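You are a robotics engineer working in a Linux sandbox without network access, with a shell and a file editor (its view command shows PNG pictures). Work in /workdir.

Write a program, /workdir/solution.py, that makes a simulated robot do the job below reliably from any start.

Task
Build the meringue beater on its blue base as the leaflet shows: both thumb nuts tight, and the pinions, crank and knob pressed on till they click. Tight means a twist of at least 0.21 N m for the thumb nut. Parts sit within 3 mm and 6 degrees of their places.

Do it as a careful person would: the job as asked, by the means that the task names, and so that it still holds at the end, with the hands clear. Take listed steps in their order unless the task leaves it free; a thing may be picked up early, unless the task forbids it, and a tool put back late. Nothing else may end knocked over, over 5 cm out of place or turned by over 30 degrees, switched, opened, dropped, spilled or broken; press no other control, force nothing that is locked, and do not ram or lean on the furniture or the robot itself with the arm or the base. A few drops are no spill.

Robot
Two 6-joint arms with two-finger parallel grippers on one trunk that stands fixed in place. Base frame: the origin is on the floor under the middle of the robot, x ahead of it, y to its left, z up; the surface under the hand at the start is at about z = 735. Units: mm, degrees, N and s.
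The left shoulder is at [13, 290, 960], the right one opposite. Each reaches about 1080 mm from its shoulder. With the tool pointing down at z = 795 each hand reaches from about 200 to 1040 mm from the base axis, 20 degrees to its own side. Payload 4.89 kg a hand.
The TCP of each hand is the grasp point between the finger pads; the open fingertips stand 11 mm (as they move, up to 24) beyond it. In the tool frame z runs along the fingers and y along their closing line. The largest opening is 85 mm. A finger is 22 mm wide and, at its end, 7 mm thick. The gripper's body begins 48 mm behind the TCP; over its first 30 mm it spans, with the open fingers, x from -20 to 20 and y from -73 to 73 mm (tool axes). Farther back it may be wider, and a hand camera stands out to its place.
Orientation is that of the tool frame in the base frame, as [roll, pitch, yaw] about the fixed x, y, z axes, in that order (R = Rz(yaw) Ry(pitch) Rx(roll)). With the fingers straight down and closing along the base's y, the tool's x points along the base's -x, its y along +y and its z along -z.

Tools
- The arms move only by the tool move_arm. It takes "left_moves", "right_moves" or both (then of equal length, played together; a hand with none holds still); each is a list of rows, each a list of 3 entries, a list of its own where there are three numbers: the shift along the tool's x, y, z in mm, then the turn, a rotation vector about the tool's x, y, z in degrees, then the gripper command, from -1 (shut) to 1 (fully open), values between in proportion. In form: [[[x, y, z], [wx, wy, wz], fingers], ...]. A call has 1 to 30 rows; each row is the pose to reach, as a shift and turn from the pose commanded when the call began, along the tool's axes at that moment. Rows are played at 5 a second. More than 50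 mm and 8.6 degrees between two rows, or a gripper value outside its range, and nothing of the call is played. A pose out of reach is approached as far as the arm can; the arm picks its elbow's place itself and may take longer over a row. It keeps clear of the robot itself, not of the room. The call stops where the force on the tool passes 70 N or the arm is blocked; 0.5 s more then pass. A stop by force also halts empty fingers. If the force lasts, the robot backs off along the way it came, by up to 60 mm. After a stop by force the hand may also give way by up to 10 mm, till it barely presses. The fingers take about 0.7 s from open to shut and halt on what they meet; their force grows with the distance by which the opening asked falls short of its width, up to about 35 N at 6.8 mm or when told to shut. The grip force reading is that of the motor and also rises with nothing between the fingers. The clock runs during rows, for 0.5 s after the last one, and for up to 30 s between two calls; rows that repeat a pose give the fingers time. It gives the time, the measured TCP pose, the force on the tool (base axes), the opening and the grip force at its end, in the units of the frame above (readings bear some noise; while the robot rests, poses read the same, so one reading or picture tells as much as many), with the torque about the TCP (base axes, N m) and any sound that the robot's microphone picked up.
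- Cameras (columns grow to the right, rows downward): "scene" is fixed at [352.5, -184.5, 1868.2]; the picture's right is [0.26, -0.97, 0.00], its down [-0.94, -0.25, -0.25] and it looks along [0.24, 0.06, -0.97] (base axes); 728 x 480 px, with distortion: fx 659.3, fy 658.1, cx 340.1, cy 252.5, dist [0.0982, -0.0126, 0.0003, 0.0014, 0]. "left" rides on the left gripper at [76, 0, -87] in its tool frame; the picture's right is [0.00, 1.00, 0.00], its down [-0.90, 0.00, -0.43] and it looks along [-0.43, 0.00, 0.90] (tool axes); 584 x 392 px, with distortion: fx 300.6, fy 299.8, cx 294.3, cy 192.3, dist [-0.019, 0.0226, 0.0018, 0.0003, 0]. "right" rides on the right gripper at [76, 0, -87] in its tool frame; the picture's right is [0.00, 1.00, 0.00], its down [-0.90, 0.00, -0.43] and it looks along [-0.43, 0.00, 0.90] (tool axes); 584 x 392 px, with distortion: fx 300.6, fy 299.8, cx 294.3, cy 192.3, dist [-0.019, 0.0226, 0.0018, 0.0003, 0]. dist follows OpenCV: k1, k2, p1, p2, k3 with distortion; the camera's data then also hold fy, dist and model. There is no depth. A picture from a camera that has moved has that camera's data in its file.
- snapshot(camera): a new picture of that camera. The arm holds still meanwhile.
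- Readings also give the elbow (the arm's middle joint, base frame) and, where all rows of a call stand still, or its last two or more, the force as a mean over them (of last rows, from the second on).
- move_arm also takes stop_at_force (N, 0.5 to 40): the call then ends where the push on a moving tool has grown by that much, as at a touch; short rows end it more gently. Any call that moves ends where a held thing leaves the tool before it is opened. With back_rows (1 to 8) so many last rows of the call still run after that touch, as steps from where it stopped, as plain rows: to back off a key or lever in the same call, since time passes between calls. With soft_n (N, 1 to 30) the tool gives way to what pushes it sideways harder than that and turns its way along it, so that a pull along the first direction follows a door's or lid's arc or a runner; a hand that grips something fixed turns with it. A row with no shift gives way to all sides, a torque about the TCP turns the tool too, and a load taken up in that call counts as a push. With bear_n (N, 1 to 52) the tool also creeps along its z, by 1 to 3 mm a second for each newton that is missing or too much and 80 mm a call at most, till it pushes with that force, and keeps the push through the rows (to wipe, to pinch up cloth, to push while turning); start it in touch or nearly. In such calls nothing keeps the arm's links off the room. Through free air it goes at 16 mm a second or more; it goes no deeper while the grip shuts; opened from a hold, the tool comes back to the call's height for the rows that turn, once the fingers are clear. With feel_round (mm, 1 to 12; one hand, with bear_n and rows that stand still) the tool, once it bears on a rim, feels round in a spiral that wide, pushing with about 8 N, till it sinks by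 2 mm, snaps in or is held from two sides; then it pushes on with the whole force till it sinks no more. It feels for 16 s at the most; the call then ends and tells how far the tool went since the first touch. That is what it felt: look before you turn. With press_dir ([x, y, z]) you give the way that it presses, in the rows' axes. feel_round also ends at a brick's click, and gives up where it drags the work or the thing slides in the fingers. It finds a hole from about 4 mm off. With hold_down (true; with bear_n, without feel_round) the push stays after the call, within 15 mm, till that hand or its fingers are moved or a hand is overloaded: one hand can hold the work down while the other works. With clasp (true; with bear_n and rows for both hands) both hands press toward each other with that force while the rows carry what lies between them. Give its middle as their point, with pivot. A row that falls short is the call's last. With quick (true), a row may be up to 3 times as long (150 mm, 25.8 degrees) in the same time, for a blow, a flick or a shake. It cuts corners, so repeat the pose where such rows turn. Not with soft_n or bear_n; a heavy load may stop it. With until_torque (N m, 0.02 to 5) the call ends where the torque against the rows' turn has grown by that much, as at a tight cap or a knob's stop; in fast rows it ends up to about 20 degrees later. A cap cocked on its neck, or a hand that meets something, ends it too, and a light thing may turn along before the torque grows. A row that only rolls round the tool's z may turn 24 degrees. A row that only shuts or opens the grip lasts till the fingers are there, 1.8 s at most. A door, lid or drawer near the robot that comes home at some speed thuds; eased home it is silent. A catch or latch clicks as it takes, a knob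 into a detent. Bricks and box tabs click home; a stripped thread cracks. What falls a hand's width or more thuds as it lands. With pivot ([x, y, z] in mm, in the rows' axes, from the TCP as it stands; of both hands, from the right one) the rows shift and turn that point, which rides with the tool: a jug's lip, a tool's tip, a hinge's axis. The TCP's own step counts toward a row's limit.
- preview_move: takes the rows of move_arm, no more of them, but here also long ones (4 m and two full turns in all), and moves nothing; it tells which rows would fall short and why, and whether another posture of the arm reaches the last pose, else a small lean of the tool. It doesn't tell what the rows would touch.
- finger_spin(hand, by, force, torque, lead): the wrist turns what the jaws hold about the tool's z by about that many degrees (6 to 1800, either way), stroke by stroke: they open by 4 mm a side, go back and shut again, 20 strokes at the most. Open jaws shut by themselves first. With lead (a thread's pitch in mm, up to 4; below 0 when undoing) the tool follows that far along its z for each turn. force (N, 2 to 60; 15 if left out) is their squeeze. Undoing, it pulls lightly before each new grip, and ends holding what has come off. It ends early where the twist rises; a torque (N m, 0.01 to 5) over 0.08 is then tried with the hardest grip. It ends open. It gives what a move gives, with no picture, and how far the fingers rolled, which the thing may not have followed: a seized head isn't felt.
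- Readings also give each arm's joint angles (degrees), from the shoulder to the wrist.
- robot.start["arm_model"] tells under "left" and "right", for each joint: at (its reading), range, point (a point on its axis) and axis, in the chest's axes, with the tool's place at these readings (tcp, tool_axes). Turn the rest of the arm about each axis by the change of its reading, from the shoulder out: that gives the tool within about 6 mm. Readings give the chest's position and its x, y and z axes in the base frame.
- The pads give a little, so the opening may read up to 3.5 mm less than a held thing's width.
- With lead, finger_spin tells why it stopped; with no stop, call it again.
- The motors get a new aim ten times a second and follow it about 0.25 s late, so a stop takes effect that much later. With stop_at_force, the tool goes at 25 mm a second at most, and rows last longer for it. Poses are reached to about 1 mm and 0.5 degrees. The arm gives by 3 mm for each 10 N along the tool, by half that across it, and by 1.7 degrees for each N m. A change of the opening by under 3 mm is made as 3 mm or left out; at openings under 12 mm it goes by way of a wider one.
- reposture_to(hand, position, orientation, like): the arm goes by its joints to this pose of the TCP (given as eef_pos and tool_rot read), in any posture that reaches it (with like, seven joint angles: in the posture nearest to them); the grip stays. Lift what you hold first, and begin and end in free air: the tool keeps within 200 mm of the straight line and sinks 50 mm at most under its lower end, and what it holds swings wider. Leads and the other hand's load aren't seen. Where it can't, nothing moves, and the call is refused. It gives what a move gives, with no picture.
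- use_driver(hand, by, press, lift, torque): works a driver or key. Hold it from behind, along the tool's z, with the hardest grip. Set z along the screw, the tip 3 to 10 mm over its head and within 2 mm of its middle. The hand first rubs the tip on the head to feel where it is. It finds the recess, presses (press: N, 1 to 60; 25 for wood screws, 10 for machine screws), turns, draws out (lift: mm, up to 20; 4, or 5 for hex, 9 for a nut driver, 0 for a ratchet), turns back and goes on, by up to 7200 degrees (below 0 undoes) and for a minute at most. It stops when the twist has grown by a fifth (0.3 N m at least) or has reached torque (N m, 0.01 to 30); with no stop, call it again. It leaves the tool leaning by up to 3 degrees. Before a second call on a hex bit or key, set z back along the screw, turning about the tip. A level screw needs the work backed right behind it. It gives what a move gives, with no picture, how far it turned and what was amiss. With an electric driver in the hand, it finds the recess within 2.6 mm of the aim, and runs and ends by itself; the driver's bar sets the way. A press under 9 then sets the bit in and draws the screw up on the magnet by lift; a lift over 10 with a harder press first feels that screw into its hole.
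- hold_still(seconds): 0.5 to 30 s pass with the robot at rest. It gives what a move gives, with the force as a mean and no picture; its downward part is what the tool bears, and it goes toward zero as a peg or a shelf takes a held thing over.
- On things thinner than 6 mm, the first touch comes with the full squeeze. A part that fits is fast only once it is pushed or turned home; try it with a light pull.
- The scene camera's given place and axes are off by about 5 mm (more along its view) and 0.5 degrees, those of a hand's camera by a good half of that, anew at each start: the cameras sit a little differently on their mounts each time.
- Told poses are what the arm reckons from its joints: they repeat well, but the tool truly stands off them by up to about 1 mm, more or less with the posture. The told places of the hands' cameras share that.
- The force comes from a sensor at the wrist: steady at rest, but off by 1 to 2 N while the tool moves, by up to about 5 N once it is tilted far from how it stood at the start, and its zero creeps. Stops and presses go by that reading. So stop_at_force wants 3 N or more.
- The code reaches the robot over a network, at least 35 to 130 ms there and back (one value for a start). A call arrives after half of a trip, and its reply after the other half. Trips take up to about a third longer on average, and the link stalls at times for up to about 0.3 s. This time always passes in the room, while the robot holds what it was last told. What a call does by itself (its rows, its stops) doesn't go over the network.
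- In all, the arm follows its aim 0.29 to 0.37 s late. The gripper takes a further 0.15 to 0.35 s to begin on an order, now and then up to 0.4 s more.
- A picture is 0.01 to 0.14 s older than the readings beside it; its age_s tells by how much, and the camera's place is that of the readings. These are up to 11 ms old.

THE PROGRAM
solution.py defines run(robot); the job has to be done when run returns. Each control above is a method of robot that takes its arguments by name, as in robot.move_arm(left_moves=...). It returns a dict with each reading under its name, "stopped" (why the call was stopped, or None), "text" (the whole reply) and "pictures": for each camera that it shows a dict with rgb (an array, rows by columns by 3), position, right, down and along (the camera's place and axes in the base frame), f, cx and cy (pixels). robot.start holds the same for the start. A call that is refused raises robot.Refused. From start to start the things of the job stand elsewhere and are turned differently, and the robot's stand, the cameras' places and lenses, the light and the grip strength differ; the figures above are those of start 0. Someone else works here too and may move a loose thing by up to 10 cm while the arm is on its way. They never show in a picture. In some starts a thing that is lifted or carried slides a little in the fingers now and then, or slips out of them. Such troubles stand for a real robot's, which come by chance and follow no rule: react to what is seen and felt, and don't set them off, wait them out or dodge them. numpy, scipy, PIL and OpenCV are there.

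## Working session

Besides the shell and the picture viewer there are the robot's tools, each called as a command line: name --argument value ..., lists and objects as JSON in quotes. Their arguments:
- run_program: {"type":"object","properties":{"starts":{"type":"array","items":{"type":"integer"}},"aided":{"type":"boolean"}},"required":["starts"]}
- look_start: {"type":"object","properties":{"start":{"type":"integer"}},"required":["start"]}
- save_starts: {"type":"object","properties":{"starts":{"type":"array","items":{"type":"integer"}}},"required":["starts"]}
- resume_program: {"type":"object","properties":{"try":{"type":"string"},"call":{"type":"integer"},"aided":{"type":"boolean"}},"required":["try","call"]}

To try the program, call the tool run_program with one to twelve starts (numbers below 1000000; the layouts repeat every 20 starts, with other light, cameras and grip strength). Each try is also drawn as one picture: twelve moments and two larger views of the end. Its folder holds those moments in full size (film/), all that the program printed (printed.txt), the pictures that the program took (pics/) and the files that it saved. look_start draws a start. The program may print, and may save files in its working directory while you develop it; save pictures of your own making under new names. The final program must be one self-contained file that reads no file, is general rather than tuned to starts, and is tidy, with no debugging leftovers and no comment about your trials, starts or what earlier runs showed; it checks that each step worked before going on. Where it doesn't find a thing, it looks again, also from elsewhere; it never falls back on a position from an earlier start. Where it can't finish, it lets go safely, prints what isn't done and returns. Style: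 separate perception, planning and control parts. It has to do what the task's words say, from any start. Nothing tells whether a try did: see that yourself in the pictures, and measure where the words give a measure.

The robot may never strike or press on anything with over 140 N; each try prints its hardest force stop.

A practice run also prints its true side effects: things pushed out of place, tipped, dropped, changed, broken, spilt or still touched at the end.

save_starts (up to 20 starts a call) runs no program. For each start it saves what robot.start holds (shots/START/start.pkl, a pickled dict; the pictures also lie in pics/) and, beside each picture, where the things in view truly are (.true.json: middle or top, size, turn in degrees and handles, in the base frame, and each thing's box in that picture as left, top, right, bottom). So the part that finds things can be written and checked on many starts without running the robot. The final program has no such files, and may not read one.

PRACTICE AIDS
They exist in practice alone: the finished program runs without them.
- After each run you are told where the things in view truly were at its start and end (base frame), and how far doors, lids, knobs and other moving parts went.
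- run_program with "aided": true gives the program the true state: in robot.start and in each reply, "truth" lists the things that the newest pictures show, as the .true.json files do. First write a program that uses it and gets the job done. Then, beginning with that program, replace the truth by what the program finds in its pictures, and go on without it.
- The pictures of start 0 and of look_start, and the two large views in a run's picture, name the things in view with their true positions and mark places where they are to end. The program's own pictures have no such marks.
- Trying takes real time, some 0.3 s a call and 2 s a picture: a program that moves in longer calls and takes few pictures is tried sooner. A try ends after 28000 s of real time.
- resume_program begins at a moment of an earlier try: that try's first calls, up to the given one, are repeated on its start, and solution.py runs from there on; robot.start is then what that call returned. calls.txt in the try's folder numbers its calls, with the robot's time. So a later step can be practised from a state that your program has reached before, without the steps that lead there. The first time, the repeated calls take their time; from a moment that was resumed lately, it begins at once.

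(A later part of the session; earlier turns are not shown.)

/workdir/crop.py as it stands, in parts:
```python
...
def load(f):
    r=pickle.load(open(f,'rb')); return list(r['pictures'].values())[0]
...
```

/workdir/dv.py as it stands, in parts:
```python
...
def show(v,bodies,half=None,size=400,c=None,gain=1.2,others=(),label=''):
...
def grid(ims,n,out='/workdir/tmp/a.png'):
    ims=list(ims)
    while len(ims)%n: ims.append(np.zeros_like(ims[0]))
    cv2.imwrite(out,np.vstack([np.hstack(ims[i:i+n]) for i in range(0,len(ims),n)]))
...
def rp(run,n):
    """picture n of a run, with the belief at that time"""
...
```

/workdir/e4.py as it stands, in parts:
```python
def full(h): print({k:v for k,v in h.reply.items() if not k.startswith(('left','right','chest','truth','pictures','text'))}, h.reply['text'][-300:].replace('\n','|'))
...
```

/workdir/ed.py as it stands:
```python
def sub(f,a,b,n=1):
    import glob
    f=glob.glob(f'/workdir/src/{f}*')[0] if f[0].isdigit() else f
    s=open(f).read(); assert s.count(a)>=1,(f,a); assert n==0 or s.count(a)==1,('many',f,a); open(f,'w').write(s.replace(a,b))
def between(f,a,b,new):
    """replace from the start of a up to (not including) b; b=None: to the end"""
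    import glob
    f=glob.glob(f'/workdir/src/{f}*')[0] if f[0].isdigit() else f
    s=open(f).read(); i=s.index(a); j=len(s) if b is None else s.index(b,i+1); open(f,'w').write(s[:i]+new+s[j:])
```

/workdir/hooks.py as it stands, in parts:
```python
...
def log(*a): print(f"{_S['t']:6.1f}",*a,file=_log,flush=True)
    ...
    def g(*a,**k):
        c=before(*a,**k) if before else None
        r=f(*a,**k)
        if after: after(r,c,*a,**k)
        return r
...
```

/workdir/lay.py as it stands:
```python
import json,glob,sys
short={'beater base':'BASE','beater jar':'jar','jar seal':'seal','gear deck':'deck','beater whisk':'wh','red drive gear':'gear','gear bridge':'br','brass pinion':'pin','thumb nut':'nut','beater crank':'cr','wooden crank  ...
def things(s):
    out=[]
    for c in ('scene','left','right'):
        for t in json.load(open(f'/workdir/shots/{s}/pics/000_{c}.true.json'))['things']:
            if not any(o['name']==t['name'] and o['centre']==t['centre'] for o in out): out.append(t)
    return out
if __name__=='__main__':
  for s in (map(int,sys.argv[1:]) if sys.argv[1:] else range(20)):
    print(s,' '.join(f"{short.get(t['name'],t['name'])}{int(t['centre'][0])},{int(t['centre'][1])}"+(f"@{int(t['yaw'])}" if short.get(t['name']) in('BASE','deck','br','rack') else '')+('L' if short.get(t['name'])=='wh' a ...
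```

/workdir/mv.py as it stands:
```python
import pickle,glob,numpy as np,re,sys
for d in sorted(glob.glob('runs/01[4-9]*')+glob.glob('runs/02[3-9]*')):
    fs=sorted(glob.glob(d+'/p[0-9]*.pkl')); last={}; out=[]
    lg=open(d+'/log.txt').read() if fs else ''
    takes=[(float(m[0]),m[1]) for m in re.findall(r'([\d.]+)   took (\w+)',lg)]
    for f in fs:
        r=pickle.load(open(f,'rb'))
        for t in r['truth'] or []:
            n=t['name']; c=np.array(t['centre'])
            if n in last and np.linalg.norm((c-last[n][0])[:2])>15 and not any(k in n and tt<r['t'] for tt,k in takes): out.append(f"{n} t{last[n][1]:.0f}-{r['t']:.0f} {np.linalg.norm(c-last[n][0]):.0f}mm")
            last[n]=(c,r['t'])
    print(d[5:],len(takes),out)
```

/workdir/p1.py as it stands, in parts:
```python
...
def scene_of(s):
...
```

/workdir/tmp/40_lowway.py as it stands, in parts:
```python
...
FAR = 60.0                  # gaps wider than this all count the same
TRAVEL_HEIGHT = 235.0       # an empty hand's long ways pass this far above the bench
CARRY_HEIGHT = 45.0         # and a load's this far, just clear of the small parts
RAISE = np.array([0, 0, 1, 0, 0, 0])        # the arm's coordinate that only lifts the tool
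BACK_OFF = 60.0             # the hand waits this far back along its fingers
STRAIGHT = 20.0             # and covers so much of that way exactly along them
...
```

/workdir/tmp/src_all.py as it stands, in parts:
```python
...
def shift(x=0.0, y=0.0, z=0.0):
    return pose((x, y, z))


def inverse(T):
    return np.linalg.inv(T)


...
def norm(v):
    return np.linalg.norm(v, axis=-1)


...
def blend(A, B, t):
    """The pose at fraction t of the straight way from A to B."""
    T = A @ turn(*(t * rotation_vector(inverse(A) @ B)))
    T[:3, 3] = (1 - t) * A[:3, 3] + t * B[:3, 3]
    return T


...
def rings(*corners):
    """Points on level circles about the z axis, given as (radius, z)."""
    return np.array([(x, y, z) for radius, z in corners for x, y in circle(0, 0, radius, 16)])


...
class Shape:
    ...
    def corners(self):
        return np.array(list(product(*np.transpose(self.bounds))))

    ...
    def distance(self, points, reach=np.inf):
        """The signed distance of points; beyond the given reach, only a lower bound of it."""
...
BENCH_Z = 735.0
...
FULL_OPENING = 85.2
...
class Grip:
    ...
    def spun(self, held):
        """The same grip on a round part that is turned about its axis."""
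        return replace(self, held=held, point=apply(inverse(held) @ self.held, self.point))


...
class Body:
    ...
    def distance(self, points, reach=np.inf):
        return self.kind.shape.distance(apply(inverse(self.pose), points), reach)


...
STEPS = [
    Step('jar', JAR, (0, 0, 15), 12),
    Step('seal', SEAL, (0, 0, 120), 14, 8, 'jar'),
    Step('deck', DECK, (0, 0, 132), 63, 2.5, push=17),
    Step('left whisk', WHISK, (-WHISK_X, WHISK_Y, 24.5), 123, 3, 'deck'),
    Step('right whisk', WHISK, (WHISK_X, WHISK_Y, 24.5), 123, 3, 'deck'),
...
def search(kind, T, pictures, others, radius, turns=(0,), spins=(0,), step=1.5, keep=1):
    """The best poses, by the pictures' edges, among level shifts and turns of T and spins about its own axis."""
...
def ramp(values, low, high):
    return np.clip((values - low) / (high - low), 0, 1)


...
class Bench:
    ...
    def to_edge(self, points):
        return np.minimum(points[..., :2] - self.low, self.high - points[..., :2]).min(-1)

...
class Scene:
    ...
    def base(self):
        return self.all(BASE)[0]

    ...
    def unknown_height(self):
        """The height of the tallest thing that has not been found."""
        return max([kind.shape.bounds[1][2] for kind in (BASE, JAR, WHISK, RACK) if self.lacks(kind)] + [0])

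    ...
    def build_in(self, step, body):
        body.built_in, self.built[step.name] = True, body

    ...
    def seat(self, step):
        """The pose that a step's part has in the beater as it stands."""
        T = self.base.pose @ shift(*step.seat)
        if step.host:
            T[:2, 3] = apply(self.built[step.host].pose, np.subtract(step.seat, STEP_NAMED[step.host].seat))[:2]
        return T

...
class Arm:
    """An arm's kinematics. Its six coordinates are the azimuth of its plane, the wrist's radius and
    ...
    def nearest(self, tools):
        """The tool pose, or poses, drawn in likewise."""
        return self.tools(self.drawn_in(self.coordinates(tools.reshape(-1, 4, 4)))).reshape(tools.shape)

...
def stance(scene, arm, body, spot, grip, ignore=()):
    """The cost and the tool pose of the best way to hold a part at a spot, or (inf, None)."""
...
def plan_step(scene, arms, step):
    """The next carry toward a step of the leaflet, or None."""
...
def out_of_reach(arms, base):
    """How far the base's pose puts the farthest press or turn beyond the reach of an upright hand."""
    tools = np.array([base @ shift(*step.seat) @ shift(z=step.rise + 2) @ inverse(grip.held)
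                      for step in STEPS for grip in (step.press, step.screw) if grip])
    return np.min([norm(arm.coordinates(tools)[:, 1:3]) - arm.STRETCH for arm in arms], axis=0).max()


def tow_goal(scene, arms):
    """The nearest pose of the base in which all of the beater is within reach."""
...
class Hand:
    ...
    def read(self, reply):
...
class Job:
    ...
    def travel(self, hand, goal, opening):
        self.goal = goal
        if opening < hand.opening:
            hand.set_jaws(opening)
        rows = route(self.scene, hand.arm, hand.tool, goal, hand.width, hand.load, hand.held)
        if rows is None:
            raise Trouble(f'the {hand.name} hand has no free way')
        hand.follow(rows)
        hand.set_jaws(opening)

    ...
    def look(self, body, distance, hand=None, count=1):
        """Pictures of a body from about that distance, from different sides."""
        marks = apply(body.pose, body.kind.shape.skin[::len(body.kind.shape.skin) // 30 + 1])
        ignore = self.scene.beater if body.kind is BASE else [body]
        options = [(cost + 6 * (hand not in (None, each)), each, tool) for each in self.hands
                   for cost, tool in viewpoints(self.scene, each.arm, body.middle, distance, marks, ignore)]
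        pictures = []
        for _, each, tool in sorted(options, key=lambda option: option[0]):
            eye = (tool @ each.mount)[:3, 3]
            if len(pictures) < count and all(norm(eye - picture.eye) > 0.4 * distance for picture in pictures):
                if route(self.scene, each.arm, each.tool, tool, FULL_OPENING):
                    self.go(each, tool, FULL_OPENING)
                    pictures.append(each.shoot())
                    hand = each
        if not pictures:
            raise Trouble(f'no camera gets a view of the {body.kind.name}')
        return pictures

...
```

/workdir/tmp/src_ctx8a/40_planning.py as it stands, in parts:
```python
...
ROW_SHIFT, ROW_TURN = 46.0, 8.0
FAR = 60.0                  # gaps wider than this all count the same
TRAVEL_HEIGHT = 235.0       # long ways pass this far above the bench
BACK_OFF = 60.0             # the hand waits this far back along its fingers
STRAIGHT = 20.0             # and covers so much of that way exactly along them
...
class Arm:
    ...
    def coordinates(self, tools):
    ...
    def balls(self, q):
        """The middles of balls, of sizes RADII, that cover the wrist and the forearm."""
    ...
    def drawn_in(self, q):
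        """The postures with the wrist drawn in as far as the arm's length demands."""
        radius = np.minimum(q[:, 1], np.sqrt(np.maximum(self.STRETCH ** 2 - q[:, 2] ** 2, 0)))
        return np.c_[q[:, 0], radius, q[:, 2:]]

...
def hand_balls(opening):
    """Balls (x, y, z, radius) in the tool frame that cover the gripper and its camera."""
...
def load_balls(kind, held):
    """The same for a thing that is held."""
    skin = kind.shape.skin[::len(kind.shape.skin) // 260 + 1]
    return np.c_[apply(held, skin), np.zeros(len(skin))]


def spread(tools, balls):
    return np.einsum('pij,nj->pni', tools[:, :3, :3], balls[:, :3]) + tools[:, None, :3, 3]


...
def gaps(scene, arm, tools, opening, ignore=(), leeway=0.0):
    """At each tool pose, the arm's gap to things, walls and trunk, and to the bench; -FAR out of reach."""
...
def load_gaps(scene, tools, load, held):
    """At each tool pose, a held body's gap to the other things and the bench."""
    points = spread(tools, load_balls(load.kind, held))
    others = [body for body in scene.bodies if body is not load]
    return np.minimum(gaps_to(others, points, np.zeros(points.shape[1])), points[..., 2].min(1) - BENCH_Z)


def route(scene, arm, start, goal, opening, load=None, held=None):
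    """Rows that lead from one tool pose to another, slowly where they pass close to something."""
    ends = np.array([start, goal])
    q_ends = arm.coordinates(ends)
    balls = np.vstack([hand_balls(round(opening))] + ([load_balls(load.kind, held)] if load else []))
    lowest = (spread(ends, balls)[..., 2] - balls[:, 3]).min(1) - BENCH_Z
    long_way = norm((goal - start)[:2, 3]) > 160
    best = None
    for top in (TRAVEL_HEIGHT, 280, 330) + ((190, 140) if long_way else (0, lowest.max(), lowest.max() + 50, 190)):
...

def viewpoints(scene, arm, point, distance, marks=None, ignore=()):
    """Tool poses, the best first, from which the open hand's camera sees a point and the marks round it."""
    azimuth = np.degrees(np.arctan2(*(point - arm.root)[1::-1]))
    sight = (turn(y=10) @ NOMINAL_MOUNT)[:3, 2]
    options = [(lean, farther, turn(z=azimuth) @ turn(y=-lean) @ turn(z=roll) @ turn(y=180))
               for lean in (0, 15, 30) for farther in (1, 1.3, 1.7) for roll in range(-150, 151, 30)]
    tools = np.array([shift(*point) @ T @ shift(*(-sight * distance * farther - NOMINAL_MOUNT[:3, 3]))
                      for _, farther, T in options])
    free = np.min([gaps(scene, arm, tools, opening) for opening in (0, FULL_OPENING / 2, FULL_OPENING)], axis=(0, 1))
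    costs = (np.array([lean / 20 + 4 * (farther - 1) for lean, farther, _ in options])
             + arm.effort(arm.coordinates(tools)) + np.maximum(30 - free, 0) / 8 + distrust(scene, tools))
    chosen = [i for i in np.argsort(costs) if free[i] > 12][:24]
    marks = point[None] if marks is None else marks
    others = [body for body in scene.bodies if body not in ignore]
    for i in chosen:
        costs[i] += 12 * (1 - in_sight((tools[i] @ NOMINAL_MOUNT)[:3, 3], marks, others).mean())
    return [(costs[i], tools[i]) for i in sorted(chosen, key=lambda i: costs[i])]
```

```bash
cd /workdir && rm mv.py; grep -E "FIND BEATER|not where it was|has moved" runs/01[7-9]*/log.txt runs/023*/log.txt | cut -c6-110 | head -20; grep -hE "seat True \[ *-?[0-9]{2,}|seat True \[ *-?[0-9.]+ +-?[0-9]{2,}" runs/01[7-9]*/log.txt runs/023*/log.txt | head -5 | cut -c1-120
python3 - <<'E' | head -c 2500
import re,glob,numpy as np
for f in sorted(glob.glob('runs/01[4-9]*/log.txt')+glob.glob('runs/023*/log.txt')):
    L=open(f).read().split('\n'); out=[]
    for a,b in zip(L,L[1:]):
        m=re.match(r'\s*([\d.]+) CARRY (\w+).*from \[\s*([-\d.]+)\s+([-\d.]+)',a); n=re.search(r'detect \w+ [\d.]+/[-\d.]+@(-?\d+),(-?\d+)',b)
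        if m and n:
            d=np.hypot(float(m[3])-int(n[1]),float(m[4])-int(n[2]))
            if d>12: out.append(f'{m[2]} t{m[1]} {d:.0f}')
    print(f[5:-8],out)
E
```

```text
017_start1/log.txt:1516.0 TROUBLE the knob is not where it was
017_start11/log.txt:  97.4    p11 FIND BEATER True [878.8 -99.6  -1.7] h-87.3 t0.0
017_start11/log.txt: 130.9    p14 FIND BEATER True [ 865.1 -113.3   -1.6] h-96.4 t0.0
017_start11/log.txt: 149.0    p16 FIND BEATER True [ 865.  -113.    -1.7] h-96.5 t0.0
017_start11/log.txt: 185.4    p19 FIND BEATER True [ 850.2 -111.7   -1.7] h-88.1 t0.0
017_start13/log.txt:  55.2    p7 FIND BEATER True [844.1 -86.9  -0. ] h174.2 t0.0
017_start13/log.txt:  88.4    p10 FIND BEATER True [802.4 -92.5   0.6] h179.1 t0.0
017_start13/log.txt:  97.8    p12 FIND BEATER True [802.3 -92.4   0.3] h179.1 t0.0
017_start13/log.txt: 131.5    p15 FIND BEATER True [802.1 -91.6  -0.4] h178.6 t0.0
017_start13/log.txt: 140.4    p17 FIND BEATER True [801.9 -91.4   0.4] h178.6 t0.0
017_start13/log.txt: 170.6    p20 FIND BEATER True [801.4 -92.2   0.1] h179.0 t0.0
017_start13/log.txt: 179.7    p22 FIND BEATER True [801.6 -92.3   0.3] h179.0 t0.0
017_start13/log.txt: 210.0    p25 FIND BEATER True [801.6 -91.3   0.5] h178.5 t0.0
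017_start13/log.txt: 219.1    p27 FIND BEATER True [801.7 -91.4  -0. ] h178.5 t0.0
017_start13/log.txt: 250.2    p30 FIND BEATER True [801.8 -91.9   0. ] h178.9 t0.0
018_start13/log.txt:  55.2    p7 FIND BEATER True [844.1 -86.7  -0.3] h174.1 t0.0
018_start13/log.txt:  90.4    p10 FIND BEATER True [799.6 -92.3  -0.3] h179.6 t0.0
019_start107/log.txt:  75.1 TROUBLE the jar has moved
023_start171/log.txt:  87.5    p9 FIND BEATER True [878.6 -99.4   0.4] h-87.4 t0.0
023_start171/log.txt: 122.8    p12 FIND BEATER True [ 864.7 -111.9    0.7] h-96.6 t0.0
014_start0 ['jar t61.0 50', 'whisk t282.2 74']
014_start11 ['pinion t750.5 95']
014_start13 []
014_start3 []
015_start3 []
016_start1 ['gear t534.7 87']
016_start11 []
016_start13 []
016_start8 ['whisk t337.8 17', 'nut t931.7 93']
017_start1 []
017_start11 []
017_start13 []
017_start8 []
018_start1 []
018_start13 []
018_start2 []
018_start8 []
019_start104 ['bridge t587.2 27']
019_start105 ['nut t786.5 94']
019_start106 []
019_start107 ['jar t75.1 72']
019_start109 []
019_start110 []
019_start112 []
019_start114 []
023_start171 ['whisk t1654.7 159']
023_start175 []
023_start176 []
023_start177 []
023_start178 []
023_start179 []
023_start180 []
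023_start183 []
```

```bash
cd /workdir && cat w.py | head -c 1500; cat drop3.py | head -c 1800; for s in 176 183; do echo == $s; grep -n "DROP\|drop" runs/023_start$s/log.txt | cut -c1-150 | head; awk '/CARRY gear/{p=1} p' runs/023_start$s/log.txt | head -24 | cut -c1-170; done
```

```text
"""w.py RUN n[:kind[:half]] ... [-n no overlay] : view logged pictures"""
from dv import *
import sys
a=[x for x in sys.argv[1:] if x[0]!='-']; ims=[]; run=a[0]; size=330 if len(a)>5 else 400
for x in a[1:]:
    if 'start' in x: run=x; continue
    f=x.split(':'); v=rp(run,int(f[0]))
    if len(f)==1: im=show(v,[] if '-n' in sys.argv else v.scene.bodies,size=size)
    else:
        bs=[b for b in v.scene.bodies if b.kind.name.startswith(f[1])]; b=min(bs,key=lambda b:norm(b.middle-v.tool[:3,3]))
        im=show(v,[] if '-n' in sys.argv else [b],float(f[2]) if len(f)>2 else b.kind.shape.size*.7,size=size,c=b.middle,others=v.scene.bodies)
    ims.append(im)
w=max(i.shape[1] for i in ims); ims=[np.pad(i,((0,0),(0,w-i.shape[1]),(0,0))) for i in ims]
grid(ims,min(len(ims),2 if w>size else 3 if len(ims)>4 else 4))
import random
_start=int(os.getcwd().split('start')[-1]); _rng=random.Random(_start)
CHANCE={'jar':0,'base':0,'deck':0.3,'whisk':0.15,'seal':0.35,'bridge':0.7,'crank':0.25}
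_play=Hand.play; _count={}
def play(h,poses,**k):
    if h.load and not k and len(poses)>10 and h.off(poses[-1])>100 and _count.get(h.load.kind,0)<2 and _rng.random()<CHANCE.get(h.load.kind.name,0.45):
        n=_rng.randint(4,min(len(poses)-4,13)); body=h.load; _count[body.kind]=_count.get(body.kind,0)+1
        steps=[inverse(h.tool)@T for T in poses[:n+2]]; g=float(np.clip(2*(h.width+25)/FULL_OPENING-1,-1,1))
        h.read(h.robot.move_arm(**{f'{h.name}_moves':[[s[:3,3].tolist(),rotation_vector(s).tolist(),-1 if i<n else g] for i,s in enumerate(steps)]}))
        h.read(h.robot.move_arm(**{f'{h.name}_moves':[[[0,0,0],[0,0,0],g]]*2+[[[0,0,0],[0,0,0],-1]]*3}))
        log('DROP injected',body.kind.name,body.middle); raise Slip(f'DROP {body.kind.name}')
    return _play(h,poses,**k)
Hand.play=play
_wrap(Job,'locate',lambda r,c,j,b,*a: b.kind in j.scene.fallen and log('  located',b.kind.name,_pz(b.pose),_tr(b)))
_wrap(Job,'drag',before=lambda j,m: log('DRAG',(m.spot.pose-m.body.pose)[:3,3]))
== 176
39: 195.4 DROP injected seal [743.6 104.  959.7]
40: 195.4 TROUBLE DROP seal
108: 571.6 DROP injected pinion [630.6 -11.5 977.9]
109: 571.6 TROUBLE DROP pinion
122: 683.0 DROP injected pinion [555.4  36.5 964.7]
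123: 683.0 TROUBLE DROP pinion
159: 903.0 DROP injected gear [ 702.4 -142.1  997.8]
160: 903.0 TROUBLE DROP gear
173:1028.5 DROP injected gear [ 697.4 -146.3  988.5]
174:1028.5 TROUBLE DROP gear
 863.1 CARRY gear R lean 0 cost 3 from [ 628.2 -182.5] to seat
 873.7    p90 detect gear 1.09/0.35@629,-183t0 0.81/0.16@628,-186t32 0.78/0.12@628,-179t32
 888.4    p91 refit [ 0.  -0.  -0.1] [-0.   0.   0.8] [ 628.2 -182.1   -0. ] h22.7 t0.0
 895.9   took gear lean 0 r [ 627.9 -182.4  784.6] w10.7 F[ 0.4  1.  -0.6] load [ 628.2 -182.2   -0.1] h23.5 t0.0
 900.6    HEARD thud
 903.0 DROP injected gear [ 702.4 -142.1  997.8]
 903.0 TROUBLE DROP gear
 903.0 recover
 903.0   let go r [ 701.9 -141.6 1019.5] w0.0 F[-0.3  0.3  0.1] load [ 702.1 -141.4  234.8] h0.4 t0.1
 917.5    p93 detect gear 1.04/0.38@645,-168t32
 939.7    p95 detect gear 0.96/0.24@644,-168t32
 962.9    p97 detect gear 1.05/0.32@643,-169t32
 962.9   located gear [ 658.  -163.8    2.2] h-104.6 t31.8 | true z 760 tilt 32
 962.9 CARRY gear R lean 0 cost 6 from [ 643.4 -168.6] to seat
 993.5    p99 detect gear 1.05/0.32@642,-169t32
 993.5   located gear [ 656.9 -164.3    2.1] h-104.6 t31.8 | true z 760 tilt 32
1013.2    p100 refit [-0.1 -0.  -0.5] [ 0.1  0.1 -0.5] [ 656.9 -164.3    2.1] h-104.6 t31.8
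1020.6   took gear lean 0 r [ 631.4 -173.5  780. ] w11.1 F[-0.2  0.   1.7] load [ 656.8 -164.4    1.6] h-105.1 t31.8
1026.0    HEARD thud
1028.5 DROP injected gear [ 697.4 -146.3  988.5]
1028.5 TROUBLE DROP gear
1028.5 recover
1028.5   let go r [ 689.8 -149.1 1010.2] w0.0 F[-0.5  0.6  0.8] load [ 707.7 -142.1  227.8] h-66.7 t22.0
1045.4    p102 detect gear 0.76/0.37@595,-237t128
== 183
43: 176.7 DROP injected deck [ 720.9 -184.5  986.8]
44: 176.7 TROUBLE DROP deck
78: 342.4 DROP injected whisk [752.  -11.  999.4]
79: 342.4 TROUBLE DROP whisk
93: 432.9 DROP injected whisk [786.6 -95.1 987. ]
94: 432.9 TROUBLE DROP whisk
117: 586.0 DROP injected pinion [633.8  31.2 978.1]
118: 586.0 TROUBLE DROP pinion
161: 855.0 DROP injected gear [638.  -95.9 997.6]
162: 855.0 TROUBLE DROP gear
 810.4 CARRY gear R lean 15 cost 6 from [ 448.5 -177.3] to seat
 823.5    p85 detect gear 1.11/0.36@452,-176t0 0.82/0.16@448,-175t32 0.81/0.15@452,-179t32
 840.3    p86 refit [-0.  -0.1 -0. ] [-0.   0.   0.6] [ 451.  -175.9    0. ] h30.2 t0.0
 847.3   took gear lean 15 r [ 454.1 -179.8  787.4] w10.9 F[ 0.2 -0.2  0.6] load [ 450.9 -176.     0. ] h30.8 t0.0
 852.7    HEARD thud
 855.0 DROP injected gear [638.  -95.9 997.6]
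 855.0 TROUBLE DROP gear
 855.0 recover
 855.0   let go r [ 641.8  -96.6 1021.9] w0.0 F[0.2 0.  0.1] load [637.6 -95.9 234.6] h63.6 t0.7
 869.8    p88 detect gear 0.32/0.06@616,-108t32
 892.6    p90 detect gear 0.54/0.25@620,-107t1
 919.8    p92 detect gear 0.31/0.25@783,-49t41 0.25/0.12@623,-108t13
 919.8 TROUBLE the gear is not where it was
 919.8 recover
 950.3 mount left [ 79.   -1.9 -89.1] 0.99
 963.3 mount right [ 76.3  -1.9 -81. ] 0.96
 963.3    p98 detect gear 0.25/0.13@613,-105t33
 963.3 TROUBLE the gear cannot be found or taken
 963.3 recover
 994.8 mount left [ 79.   -1.9 -89.1] 0.99
1007.6 mount right [ 76.2  -1.8 -81.1] 0.99
1007.6    p104 detect gear 0.38/-0.02@613,-100t0
1043.8    p106 detect gear 0.90/0.66@766,8t147 0.40/0.28@621,-107t0 0.22/0.09@743,53t12
1080.6    p108 detect gear 
```

```bash
cd /workdir && for s in 176 183 171 175 180 179; do echo == $s; tac runs/023_start$s/log.txt | awk '{print} /DROP injected|slipped out/{exit}' | tac | grep -E "detect|located|TROUBLE|CARRY|DRAG" | head -7 | cut -c1-130; done
```

```text
== 176
1028.5 TROUBLE DROP gear
1045.4    p102 detect gear 0.76/0.37@595,-237t128
1060.6    p104 detect gear 0.92/0.21@602,-228t127
1080.8    p106 detect gear 1.00/0.28@602,-228t127
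1080.8   located gear [ 588.5 -245.2   37.2] h168.5 t127.1 | true z 754 tilt 128
1102.3    p108 detect gear 1.03/0.27@602,-228t129
1102.3   located gear [ 588.7 -244.7   37.6] h169.2 t128.9 | true z 754 tilt 128
== 183
 855.0 TROUBLE DROP gear
 869.8    p88 detect gear 0.32/0.06@616,-108t32
 892.6    p90 detect gear 0.54/0.25@620,-107t1
 919.8    p92 detect gear 0.31/0.25@783,-49t41 0.25/0.12@623,-108t13
 919.8 TROUBLE the gear is not where it was
 963.3    p98 detect gear 0.25/0.13@613,-105t33
 963.3 TROUBLE the gear cannot be found or taken
== 171
 499.8 TROUBLE the whisk slipped out of the fingers
 512.9    p51 detect whisk 0.96/0.53@752,21t87 0.43/0.07@854,17t67 0.40/0.09@934,10t63
 527.1    p53 detect whisk 1.19/0.53@752,22t87 0.51/0.08@852,1t85 0.44/0.08@840,178t0
 541.9    p55 detect whisk 1.22/0.58@752,22t86 0.48/0.09@933,43t89 0.48/0.03@851,3t87
 541.9   located whisk [819.4   2.7  13.5] h164.9 t86.3 | true z 753 tilt 87
 541.9 CARRY whisk L lean 42 cost 16 from [774.7  58.9] to seat
 576.7    p59 detect whisk 1.14/0.59@844,27t87 0.46/0.07@929,15t92 0.35/0.13@778,-28t0
== 175
 405.1 TROUBLE DROP whisk
 418.6    p44 detect whisk 0.80/0.08@838,-97t0 0.69/0.18@706,-167t22 0.56/0.15@823,-151t104
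 431.7    p46 detect whisk 0.80/0.44@885,-135t92 0.74/0.10@835,-93t0 0.52/0.11@762,-197t0
 431.7 TROUBLE the whisk is not where it was
 431.7 CARRY whisk L lean 30 cost 12 from [ 480. -140.] to seat
 466.7    p50 detect whisk 1.15/0.61@480,-140t86 0.59/0.33@479,-47t92 0.44/0.19@578,-176t22
 466.7   located whisk [ 480.1 -210.    10.9] h90.2 t86.0 | true z 753 tilt 87
== 180
 258.1 TROUBLE DROP seal
 267.9    p31 detect seal 0.38/0.30@707,-2t180 0.28/0.22@780,49t7 0.15/0.06@765,-51t180
 278.4    p33 detect seal 0.53/0.45@669,3t180 0.25/0.18@772,-46t0 0.08/-0.04@803,14t180
 278.4 TROUBLE the seal is not where it was
 302.1    p39 detect seal 0.16/0.16@514,-468t0 0.03/0.03@522,-393t180 0.00/-0.01@584,-403t180
 302.1 TROUBLE the seal cannot be found or taken
 336.0    p45 detect seal 0.59/0.60@696,-38t180 0.09/0.08@706,43t13 0.08/0.08@703,101t174
== 179
 195.7 TROUBLE DROP seal
 209.7    p25 detect seal 0.75/0.58@695,27t180 0.35/0.26@761,105t0 0.19/0.10@703,125t180
 225.4    p27 detect seal 0.82/0.63@696,28t180 0.35/0.25@761,106t0 0.16/0.08@689,126t180
 225.4 TROUBLE the seal is not where it was
 251.4    p33 detect seal 0.83/0.57@705,26t180 0.31/0.23@762,104t9 0.13/0.08@644,111t3
 251.4 TROUBLE the seal cannot be found or taken
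 282.0    p39 detect seal 0.87/0.70@709,21t180 0.25/0.16@761,104t0 0.16/0.09@684,118t180
```

```bash
cd /workdir && cat > w2.py <<'E'
"""w2.py run:n:x,y,z[:half] ... : crops round points"""
from dv import *
import sys
ims=[]
for a in sys.argv[1:]:
    f=a.split(':'); v=rp(f[0],int(f[1])); c=[float(x) for x in f[2].split(',')]
    ims.append(show(v,[],float(f[3]) if len(f)>3 else 130,size=330,c=c,label=f[0]))
grid(ims,min(3,len(ims)))
E
python3 w2.py start176:106:602,-228,750:90 start183:90:620,-107,750 start171:59:844,27,760:160 start175:46:838,-97,860:160 start180:45:696,-38,760:170 start179:27:696,28,760:170
```

```text
(no output)
```

View /workdir/tmp/a.png

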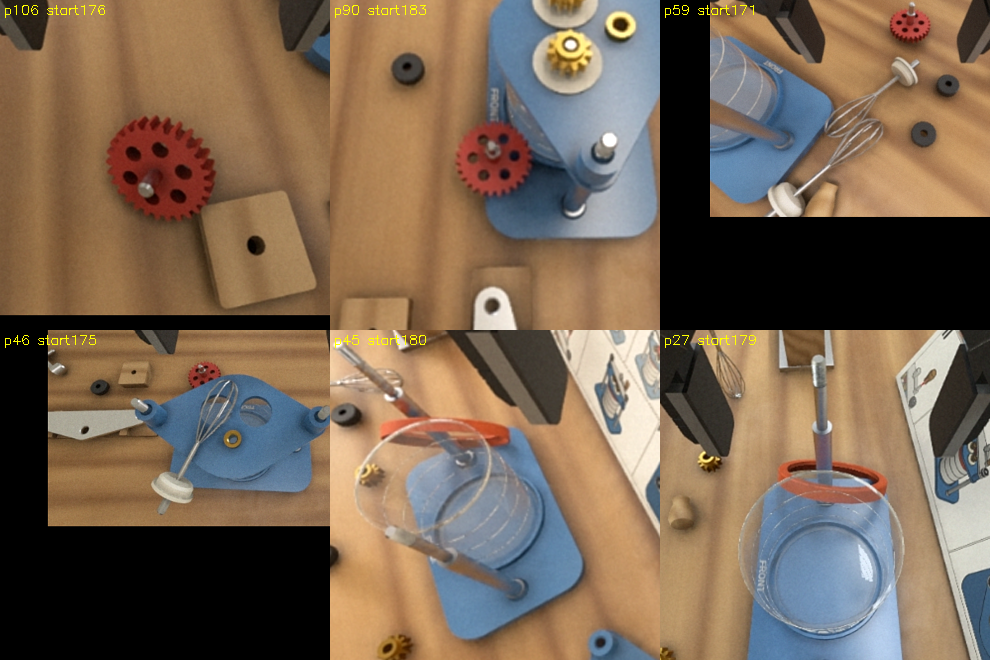

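```bash
cd /workdir && tail -qn1 runs/019*/printed.txt; sed -n 60,243p src/10_geometry.py | grep -v '^$' | head -c 7000
```

```text
sim 1334s cpu 154s pics 158
sim 1511s cpu 139s pics 150
sim 1265s cpu 103s pics 110
sim 1277s cpu 94s pics 115
sim 1189s cpu 91s pics 106
sim 1353s cpu 107s pics 112
sim 1088s cpu 154s pics 177
sim 1550s cpu 135s pics 134
    """The motion T, carried out about the given point."""
    return shift(*point) @ T @ shift(*-np.asarray(point, float))
def blend(A, B, t):
    """The pose at fraction t of the straight way from A to B."""
    T = A @ turn(*(t * rotation_vector(inverse(A) @ B)))
    T[:3, 3] = (1 - t) * A[:3, 3] + t * B[:3, 3]
    return T
def circle(x, y, radius, count=72):
    a = np.linspace(0, 2 * np.pi, count, endpoint=False)
    return np.c_[x + radius * np.cos(a), y + radius * np.sin(a)]
def rings(*corners):
    """Points on level circles about the z axis, given as (radius, z)."""
    return np.array([(x, y, z) for radius, z in corners for x, y in circle(0, 0, radius, 16)])
def rectangle(x0, y0, x1, y1):
    return np.array([(x0, y0), (x1, y0), (x1, y1), (x0, y1)], float)
def hull(*circles):
    """The convex outline round circles given as (x, y, radius)."""
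    points = np.vstack([circle(*c) for c in circles])
    return points[ConvexHull(points).vertices]
def resample(outline, spacing):
    """Evenly spaced points of a closed, anticlockwise outline, and its directions there."""
    closed = np.vstack([outline, outline[:1]])
    sides = np.diff(closed, axis=0)
    run = np.r_[0, np.cumsum(norm(sides))]
    count = max(int(round(run[-1] / spacing)), 12)
    at = (np.arange(count) + 0.5) * run[-1] / count
    side = np.searchsorted(run, at) - 1
    along = unit(sides[side])
    return closed[side] + along * (at - run[side])[:, None], along
class Field:
    """The signed distance to a flat figure, tabulated on a grid."""
    def __init__(self, outline, holes=()):
        self.cell = max(0.2, np.ptp(outline, axis=0).max() / 600)
        self.corner = outline.min(0) - 6
        self.size = np.ceil((outline.max(0) + 6 - self.corner) / self.cell).astype(int)
        inside = np.zeros(self.size[::-1], np.uint8)
        for figure, value in [(outline, 1)] + [(hole, 0) for hole in holes]:
            grid = np.round((figure - self.corner) / self.cell * 16).astype(np.int32)
            cv2.fillPoly(inside, [grid], value, shift=4)
        outward = cv2.distanceTransform(1 - inside, cv2.DIST_L2, 5)
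        inward = cv2.distanceTransform(inside, cv2.DIST_L2, 5)
        self.table = (outward - np.maximum(inward - 1, 0)) * self.cell
    def __call__(self, u, v):
        u, v = (u - self.corner[0]) / self.cell, (v - self.corner[1]) / self.cell
        i, j = np.clip(u, 0, self.size[0] - 1), np.clip(v, 0, self.size[1] - 1)
        du, dv = np.abs(u - i) * self.cell, np.abs(v - j) * self.cell
        near = self.table[(j + 0.5).astype(int), (i + 0.5).astype(int)]
        return np.where(du + dv > 0, np.hypot(du, dv) + near * np.where(du * dv > 0, 0.6, 1.0), near)
class Shape:
    """A solid made of turned and of extruded pieces, with the edges that a camera sees of it."""
    def __init__(self, spacing=2.0):
        self.spacing = spacing
        self.pieces = []
        self.cones = []
        self.lumps = []
        self.points = np.zeros((0, 3))
        self.tangents = np.zeros((0, 3))
        self.skin = np.zeros((0, 3))
        self.ribs = np.zeros((0, 3))    # points of short, vertical edges that show only from the side
    def line(self, outline, z, spacing=None):
        """Adds a closed, level edge."""
        flat, along = resample(outline, spacing or self.spacing)
        self.points = np.vstack([self.points, np.c_[flat, np.full(len(flat), z)]])
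        self.tangents = np.vstack([self.tangents, np.c_[along, np.zeros(len(flat))]])
        return self
    def upright(self, x, y, z0, z1):
        """Adds a vertical edge."""
        z = np.arange(z0 + self.spacing / 2, z1, self.spacing)
        self.points = np.vstack([self.points, np.c_[np.full(len(z), x), np.full(len(z), y), z]])
        self.tangents = np.vstack([self.tangents, np.tile(UP, (len(z), 1))])
        return self
    def turned(self, profile, rims=(), sides=True, x=0.0, y=0.0, solid=True):
        """Adds a body of revolution. profile: (radius, z) corners, from the bottom round the
        outside to the top; rims: which of them show as circles; sides: whether its flanks show."""
        profile = np.array(profile, float)
        if solid:
            mirrored = profile.copy()
            mirrored[profile[:, 0] == 0, 0] = -5
            self.pieces.append((Field(mirrored), (x, y), None))
        for r, z in profile[list(rims)]:
            self.line(circle(x, y, r), z)
        hoops = rings(*profile).reshape(-1, 16, 3) + (x, y, 0)
        if profile[:, 0].min() > 20:
            self.lumps += [hoops[:, [k - 1, k]].reshape(-1, 3) for k in range(16)]
        else:
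            self.lumps += [np.vstack(pair) for pair in zip(hoops[:-1], hoops[1:])]
        for (r0, z0), (r1, z1) in zip(profile[:-1], profile[1:]):
            if sides and z1 - z0 >= 2.5:
                self.cones.append((x, y, r0, z0, r1, z1))
            for t in np.linspace(0, 1, int(np.hypot(r1 - r0, z1 - z0) / 6) + 2):
                r, z = r0 + t * (r1 - r0), z0 + t * (z1 - z0)
                ring = circle(x, y, r, int(r) + 4)
                self.skin = np.vstack([self.skin, np.c_[ring, np.full(len(ring), z)]])
        return self
    def extruded(self, outline, z0, z1, holes=(), edges=True, corners=False):
        """Adds a plate with round holes (x, y, radius)."""
        self.pieces.append((Field(outline, [circle(*hole) for hole in holes]), None, (z0, z1)))
        for z in (z0, z1) if edges else ():
            for figure in [outline] + [circle(*hole) for hole in holes]:
                self.line(figure, z)
        for x, y in outline if corners else ():
            self.upright(x, y, z0, z1)
        rim = np.vstack([resample(outline, 6.0)[0], outline[:4]])
        self.lumps.append(np.vstack([np.c_[rim, np.full(len(rim), z)] for z in (z0, z1)]))
        for z in np.linspace(z0, z1, int((z1 - z0) / 6) + 2):
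            self.skin = np.vstack([self.skin, np.c_[rim, np.full(len(rim), z)]])
        return self
    @cached_property
    def bounds(self):
        return self.skin.min(0), self.skin.max(0)
    @cached_property
    def corners(self):
        return np.array(list(product(*np.transpose(self.bounds))))
    @cached_property
    def middle(self):
        return (self.bounds[0] + self.bounds[1]) / 2
    @cached_property
    def size(self):
        return norm(self.bounds[1] - self.bounds[0])
    def distance(self, points, reach=np.inf):
        """The signed distance of points; beyond the given reach, only a lower bound of it."""
        low, high = self.bounds
        result = norm(np.maximum(np.maximum(low - points, points - high), 0))
        near = result <= reach
        x, y, z = points[near].T
        best = np.full(len(x), np.inf)
        for field, axis, span in self.pieces:
            if axis is not None:
                d = field(np.hypot(x - axis[0], y - axis[1]), z)
            else:
                flat, high = field(x, y), np.maximum(span[0] - z, z - span[1])
                d = np.where((flat > 0) & (high > 0), np.hypot(flat, hig
```

```bash
cd /workdir && cp -r src tmp/src_ctx9a && cat p1.py | head -c 1800; cat all2.sh; python3 - <<'E'
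from ed import *
sub('40','''TRAVEL_HEIGHT = 235.0       # long ways pass this far above the bench
''','''TRAVEL_HEIGHT = 235.0       # an empty hand's long ways pass this far above the bench
CARRY_HEIGHT = 60.0         # and a load's this far, just clear of the small parts
RAISE = np.array([0, 0, 1, 0, 0, 0])        # the arm's coordinate that only lifts the tool
''')
between('40','def route(','def viewpoints(','''class Router:
    """Finds ways for an arm with its jaws at an opening, and with what they hold."""

    def __init__(self, scene, arm, opening, load=None, held=None):
        self.scene, self.arm, self.opening, self.load, self.held = scene, arm, opening, load, held
        self.balls = np.vstack([hand_balls(round(opening))] + ([load_balls(load.kind, held)] if load else []))

    def underside(self, tools):
        """How far the lowest point of the hand or its load is above the bench."""
        return (spread(tools, self.balls)[..., 2] - self.balls[:, 3]).min(1) - BENCH_Z

    def clearance(self, tools):
        free = np.minimum(*gaps(self.scene, self.arm, tools, self.opening, [self.load], leeway=5))
        return np.minimum(free, load_gaps(self.scene, tools, self.load, self.held)) if self.load else free

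    def harm(self, tools):
        """How bad a fall of the load would be: worse from high up, and near the beater or the bench's edge."""
        below = np.c_[(tools @ self.held)[:, :2, 3], np.full(len(tools), BENCH_Z)]
        room = np.minimum(self.scene.base.distance(below), self.scene.bench.to_edge(below))
        return self.underside(tools) / 40 * (3 - 2 * ramp(room, 30, 130))

    def at_height(self, q, height):
        return q + (height - self.underside(self.arm.tools(q[None]))) * RAISE

    def high_ways(self, start, goal):
        """Ways that rise, cross and sink, each as an extra cost and its corner postures."""
        ends = np.array([start, goal])
        (first, last), lowest = self.arm.coordinates(ends), self.underside(ends)
        long_way = norm((goal - start)[:2, 3]) > 160
        tops = (TRAVEL_HEIGHT, 280, 330) + ((190, 140) if long_way else (0, lowest.max(), lowest.max() + 50, 190))
        return [(100 * (long_way and top < TRAVEL_HEIGHT),
                 [first, self.at_height(first, max(top, lowest[0])), self.at_height(last, max(top, lowest[1])), last])
                for top in tops]

    def low_ways(self, start, goal):
        """Ways that turn the load and carry it close above the bench, up to a roomy place beside the goal."""
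        aside = [(*(start - goal)[:2, 3], 0), *rings((170, 0), (220, 0))]
        places = np.array([shift(*way) @ goal for way in aside])
        level = CARRY_HEIGHT + self.scene.unknown_height()
        room = np.minimum(self.clearance(places), self.clearance(shift(z=level - self.underside(places)[0]) @ places))
        costs = 5 * self.harm(places) + norm((places - start)[:, :2, 3]) / 18 + norm(np.array(aside)) / 7 - room / 2
        first, last = self.arm.coordinates(np.array([start, goal]))
        return [(0, [first, self.at_height(first, max(top, self.underside(start[None])[0])),
                     self.at_height(place, top), place, last])
                for place in [last, *self.arm.coordinates(places[np.argsort(costs)[:4]])]
                for top in (level, level + 40, level + 100)]

    def pace(self, corners, goal):
        """The cost of a way, its tool poses and the row at which each is reached; None if it is not free."""
        q = np.vstack([np.linspace(a, b, int(np.abs((b - a) / (0.7, 8, 8, 2, 2, 4)).max()) + 2)
                       for a, b in zip(corners, corners[1:])])
        tools = self.arm.tools(self.arm.drawn_in(q))
        free = self.clearance(tools)
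        leaving = norm((tools - tools[0])[:, :3, 3]) < 25
        if free[-1] <= 0 or (free < np.where(leaving, min(free[0] - 1, 3), min(free[-1] - 1, 3))).any():
            return None
        steps = np.linalg.inv(tools[:-1]) @ tools[1:]
        room = np.minimum(minimum_filter1d(free, 5), 12 + norm((tools - goal)[:, :3, 3]))
        stride = np.clip(6 + 0.9 * room[1:], 6, ROW_SHIFT)
        spans = np.maximum(norm(steps[:, :3, 3]) / stride,
                           np.degrees(Rotation.from_matrix(steps[:, :3, :3]).magnitude()) / ROW_TURN)
        weights = 1 + (self.harm(tools) + 12 * ramp(-free, -30, -10) if self.load else 2 * (free < 15))
        return spans @ weights[1:], tools, np.r_[0, np.cumsum(spans + 1e-6)]

    def rows(self, start, goal):
        """Rows that lead from one tool pose to another, slowly where they pass close to something; or None."""
        ways = self.high_ways(start, goal) + (self.low_ways(start, goal) if self.load else [])
        paced = [(extra, way) for extra, corners in ways for way in [self.pace(corners, goal)] if way]
        if not paced:
            return None
        _, (_, tools, clock) = min(paced, key=lambda option: option[0] + option[1][0])
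        at = np.interp(np.linspace(0, clock[-1], int(clock[-1]) + 2)[1:-1], clock, np.arange(len(clock)))
        return [blend(tools[int(i)], tools[int(i) + 1], i % 1) for i in at] + [goal]


''')
sub('60',"route(self.scene, hand.arm, hand.tool, goal, hand.width, hand.load, hand.held)","Router(self.scene, hand.arm, hand.width, hand.load, hand.held).rows(hand.tool, goal)")
sub('60',"route(self.scene, each.arm, each.tool, tool, FULL_OPENING)","Router(self.scene, each.arm, FULL_OPENING).rows(each.tool, tool)")
E
cat ed.py | head -c 700; grep -n "def viewpoints" -B4 src/40_planning.py | head
```

```text
from dv import *
import sys
from lay import things
NAMES={'base':'beater base','jar':'beater jar','seal':'jar seal','deck':'gear deck','whisk':'beater whisk','gear':'red drive gear','bridge':'gear bridge','pinion':'brass pinion','nut':'thumb nut','crank':'beater crank','knob':'wooden crank knob'}
def scene_of(s):
    lo,hi,B=pickle.load(open(f'tmp/scene{s}.pkl','rb')); sc=Scene(); sc.bench=Bench(lo,hi)
    V=survey_views(s); tr=[x for v in V for x in v.truth]
    for n,T in B:
        b=Body(KINDS[n],T)
        if n in NAMES:
            t=min([x for x in tr if x['name']==NAMES[n]],key=lambda x:norm(b.middle[:2]-x['centre'][:2]))
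            if norm(b.middle[:2]-t['centre'][:2])>30:
                if n=='whisk': b.pose=shift(878,35,739)@turn(z=-42)@WHISK.rests[2].pose
                else: b.pose=shift(*(t['centre'][:2]-b.middle[:2]))@b.pose
        sc.bodies.append(b); b.built_in=n=='base'
    ev=front_evidence(sc.base,V,sc.others(sc.base))
    if ev<0: sc.base.pose=sc.base.pose@turn(z=180)
    t=[x for x in tr if x['name']=='beater base'][0]
    return sc,f"ev {abs(ev):.2f} yawerr {wrap(heading(sc.base.pose)-t['yaw']):.0f}"
if __name__=='__main__':
  arms=[Arm(1),Arm(-1)]
  for s in map(int,sys.argv[1:]):
    sc,out=scene_of(s); out=''; t0=time.time(); at={a:shift(300,450*a.side,1080)@turn(y=180) for a in arms}
    if out_of_reach(arms,sc.base.pose)>0:
        goal=tow_goal(sc,arms); m=plan_tow(sc,arms,goal); out+=f' tow{(goal-sc.base.pose)[:2,3]} {m and m.grip.point}'; sc.base.pose=goal
    for b in hemmed_in(sc,arms):
        m=move_aside(sc,arms,b); out+=f' EARLY {b.kind.name} '+(f'{m.grip.lean}c{m.cost:.0f}' if m else 'NONE')
        if m: b.pose=m.spot.pose
    for st in STEPS:
        for k in range(4):
            t=time.time(); m=plan_step(sc,arms,st); t=timepython3 $1 0 1 2 3 4 5 6 7 8 9 > tmp/o1.txt 2>&1 &
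python3 $1 10 11 12 13 14 15 16 17 18 19 > tmp/o2.txt 2>&1; wait; cat tmp/o1.txt tmp/o2.txt
def sub(f,a,b,n=1):
    import glob
    f=glob.glob(f'/workdir/src/{f}*')[0] if f[0].isdigit() else f
    s=open(f).read(); assert s.count(a)>=1,(f,a); assert n==0 or s.count(a)==1,('many',f,a); open(f,'w').write(s.replace(a,b))
def between(f,a,b,new):
    """replace from the start of a up to (not including) b; b=None: to the end"""
    import glob
    f=glob.glob(f'/workdir/src/{f}*')[0] if f[0].isdigit() else f
    s=open(f).read(); i=s.index(a); j=len(s) if b is None else s.index(b,i+1); open(f,'w').write(s[:i]+new+s[j:])
231-        at = np.interp(np.linspace(0, clock[-1], int(clock[-1]) + 2)[1:-1], clock, np.arange(len(clock)))
232-        return [blend(tools[int(i)], tools[int(i) + 1], i % 1) for i in at] + [goal]
233-
234-
235:def viewpoints(scene, arm, point, distance, marks=None, ignore=()):
```

```bash
cd /workdir && sed -i 's/route(sc,\([a-z.]*\),\([^,]*\),\([^,]*\),/ROUTE(sc,\1,\2,\3,/g' p1.py && cat >> dv.py <<'E'
def ROUTE(sc,arm,a,b,opening,load=None,held=None): return Router(sc,arm,opening,load,held).rows(a,b)
route=ROUTE
E
cat > r1.py <<'E'
from p1 import *
arms=[Arm(1),Arm(-1)]
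for s in map(int,sys.argv[1:]):
    sc,_=scene_of(s)
    if out_of_reach(arms,sc.base.pose)>0: sc.base.pose=tow_goal(sc,arms)
    for st in STEPS:
        for k in range(4):
            m=plan_step(sc,arms,st); b=m.body; g=m.grip.spun(inverse(m.pick)@b.pose)
            tool=stance(sc,m.arm,b,m.spot,g)[1]; h=max(st.rise+22,205-st.seat[2]) if m.spot.seat else 45
            a=m.arm.nearest(shift(z=20)@m.pick); goal=m.arm.nearest(shift(z=h)@tool); t=time.time()
            R=Router(sc,m.arm,g.width,b,g.held); rows=R.rows(a,goal); t=time.time()-t
            R2=Router(sc,m.arm,g.width,b,g.held); R2.low_ways=lambda *a:[]; old=np.array(R2.rows(a,goal)); rows=np.array(rows)
            print(s,f'{b.kind.name:6} {t:.1f}s harm {R.harm(old).sum():.0f}>{R.harm(rows).sum():.0f} n {len(old)}>{len(rows)} min{R.clearance(rows[2:-3]).min():.0f}',' '.join(f'{u/10:.0f}' for u in R.underside(rows)[::2]))
            b.pose=m.spot.pose if m.spot.settled is None else m.spot.settled
            if m.spot.seat: sc.build_in(st,b); break
E
(python3 r1.py 3 > tmp/o1.txt 2>&1 & python3 r1.py 8 > tmp/o2.txt 2>&1; wait; cat tmp/o1.txt tmp/o2.txt) | head -c 4000
```

```text
3 jar    1.0s harm 143>113 n 16>19 min40 5 6 6 6 6 13 20 20 20 20
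3 seal   0.8s harm 141>133 n 14>19 min20 4 6 6 6 6 15 20 20 20 20
3 deck   0.7s harm 124>124 n 12>12 min48 5 13 22 23 24 23
3 whisk  0.7s harm 123>108 n 12>16 min60 5 6 6 6 14 20 20 20
3 whisk  0.9s harm 106>106 n 9>9 min58 5 13 19 20 20
3 pinion 0.7s harm 129>94 n 13>14 min60 5 6 6 15 20 20 20
3 pinion 0.6s harm 142>96 n 14>17 min49 5 6 6 6 6 14 20 20 20
3 gear   0.7s harm 131>100 n 13>14 min60 5 6 6 15 20 20 20
3 bridge 0.8s harm 129>114 n 12>15 min42 6 6 6 12 21 22 22 22
3 nut    1.0s harm 172>116 n 16>18 min42 5 6 6 6 8 17 22 22 22
3 nut    0.9s harm 133>106 n 11>14 min57 5 6 7 16 22 22 22
3 crank  1.2s harm 162>34 n 23>19 min33 5 9 7 6 6 7 10 4 4 4
3 crank  0.8s harm 379>152 n 29>33 min57 5 6 6 6 6 6 6 6 6 6 6 6 11 21 22 22 22
3 knob   0.8s harm 176>125 n 20>25 min28 5 5 4 3 3 3 4 5 12 22 23 23 23
8 jar    0.7s harm 136>114 n 14>14 min35 5 6 6 14 20 20 20
8 whisk  0.8s harm 147>47 n 25>20 min18 5 9 7 6 5 6 7 8 9 7
8 seal   0.9s harm 329>329 n 25>25 min22 4 10 15 22 24 24 24 24 24 24 24 24 20
8 deck   0.6s harm 125>125 n 12>12 min48 4 13 22 24 24 24
8 whisk  0.7s harm 120>97 n 10>13 min48 5 6 6 13 20 20 20
8 whisk  1.0s harm 212>122 n 26>28 min58 5 10 9 8 8 7 6 6 7 8 10 18 20 20
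8 pinion 0.6s harm 116>102 n 11>15 min44 5 6 6 11 20 20 20 20
8 pinion 0.9s harm 111>111 n 10>10 min38 4 10 18 20 20
8 gear   0.8s harm 121>98 n 12>12 min60 4 6 15 20 20 20
8 bridge 0.7s harm 126>117 n 12>16 min42 6 6 6 9 17 22 22 22
8 nut    0.6s harm 107>103 n 11>13 min60 5 6 12 20 22 22 22
8 nut    0.6s harm 154>97 n 16>19 min50 5 6 6 6 6 7 16 22 22 22
8 crank  0.7s harm 103>20 n 24>20 min26 5 5 3 3 3 3 4 6 4 4
8 crank  0.8s harm 333>137 n 29>33 min60 5 6 6 6 6 6 6 6 6 6 6 6 12 21 22 22 22
Traceback (most recent call last):
  File "/workdir/r1.py", line 8, in <module>
    m=plan_step(sc,arms,st); b=m.body; g=m.grip.spun(inverse(m.pick)@b.pose)
                               ^^^^^^
AttributeError: 'NoneType' object has no attribute 'body'
```

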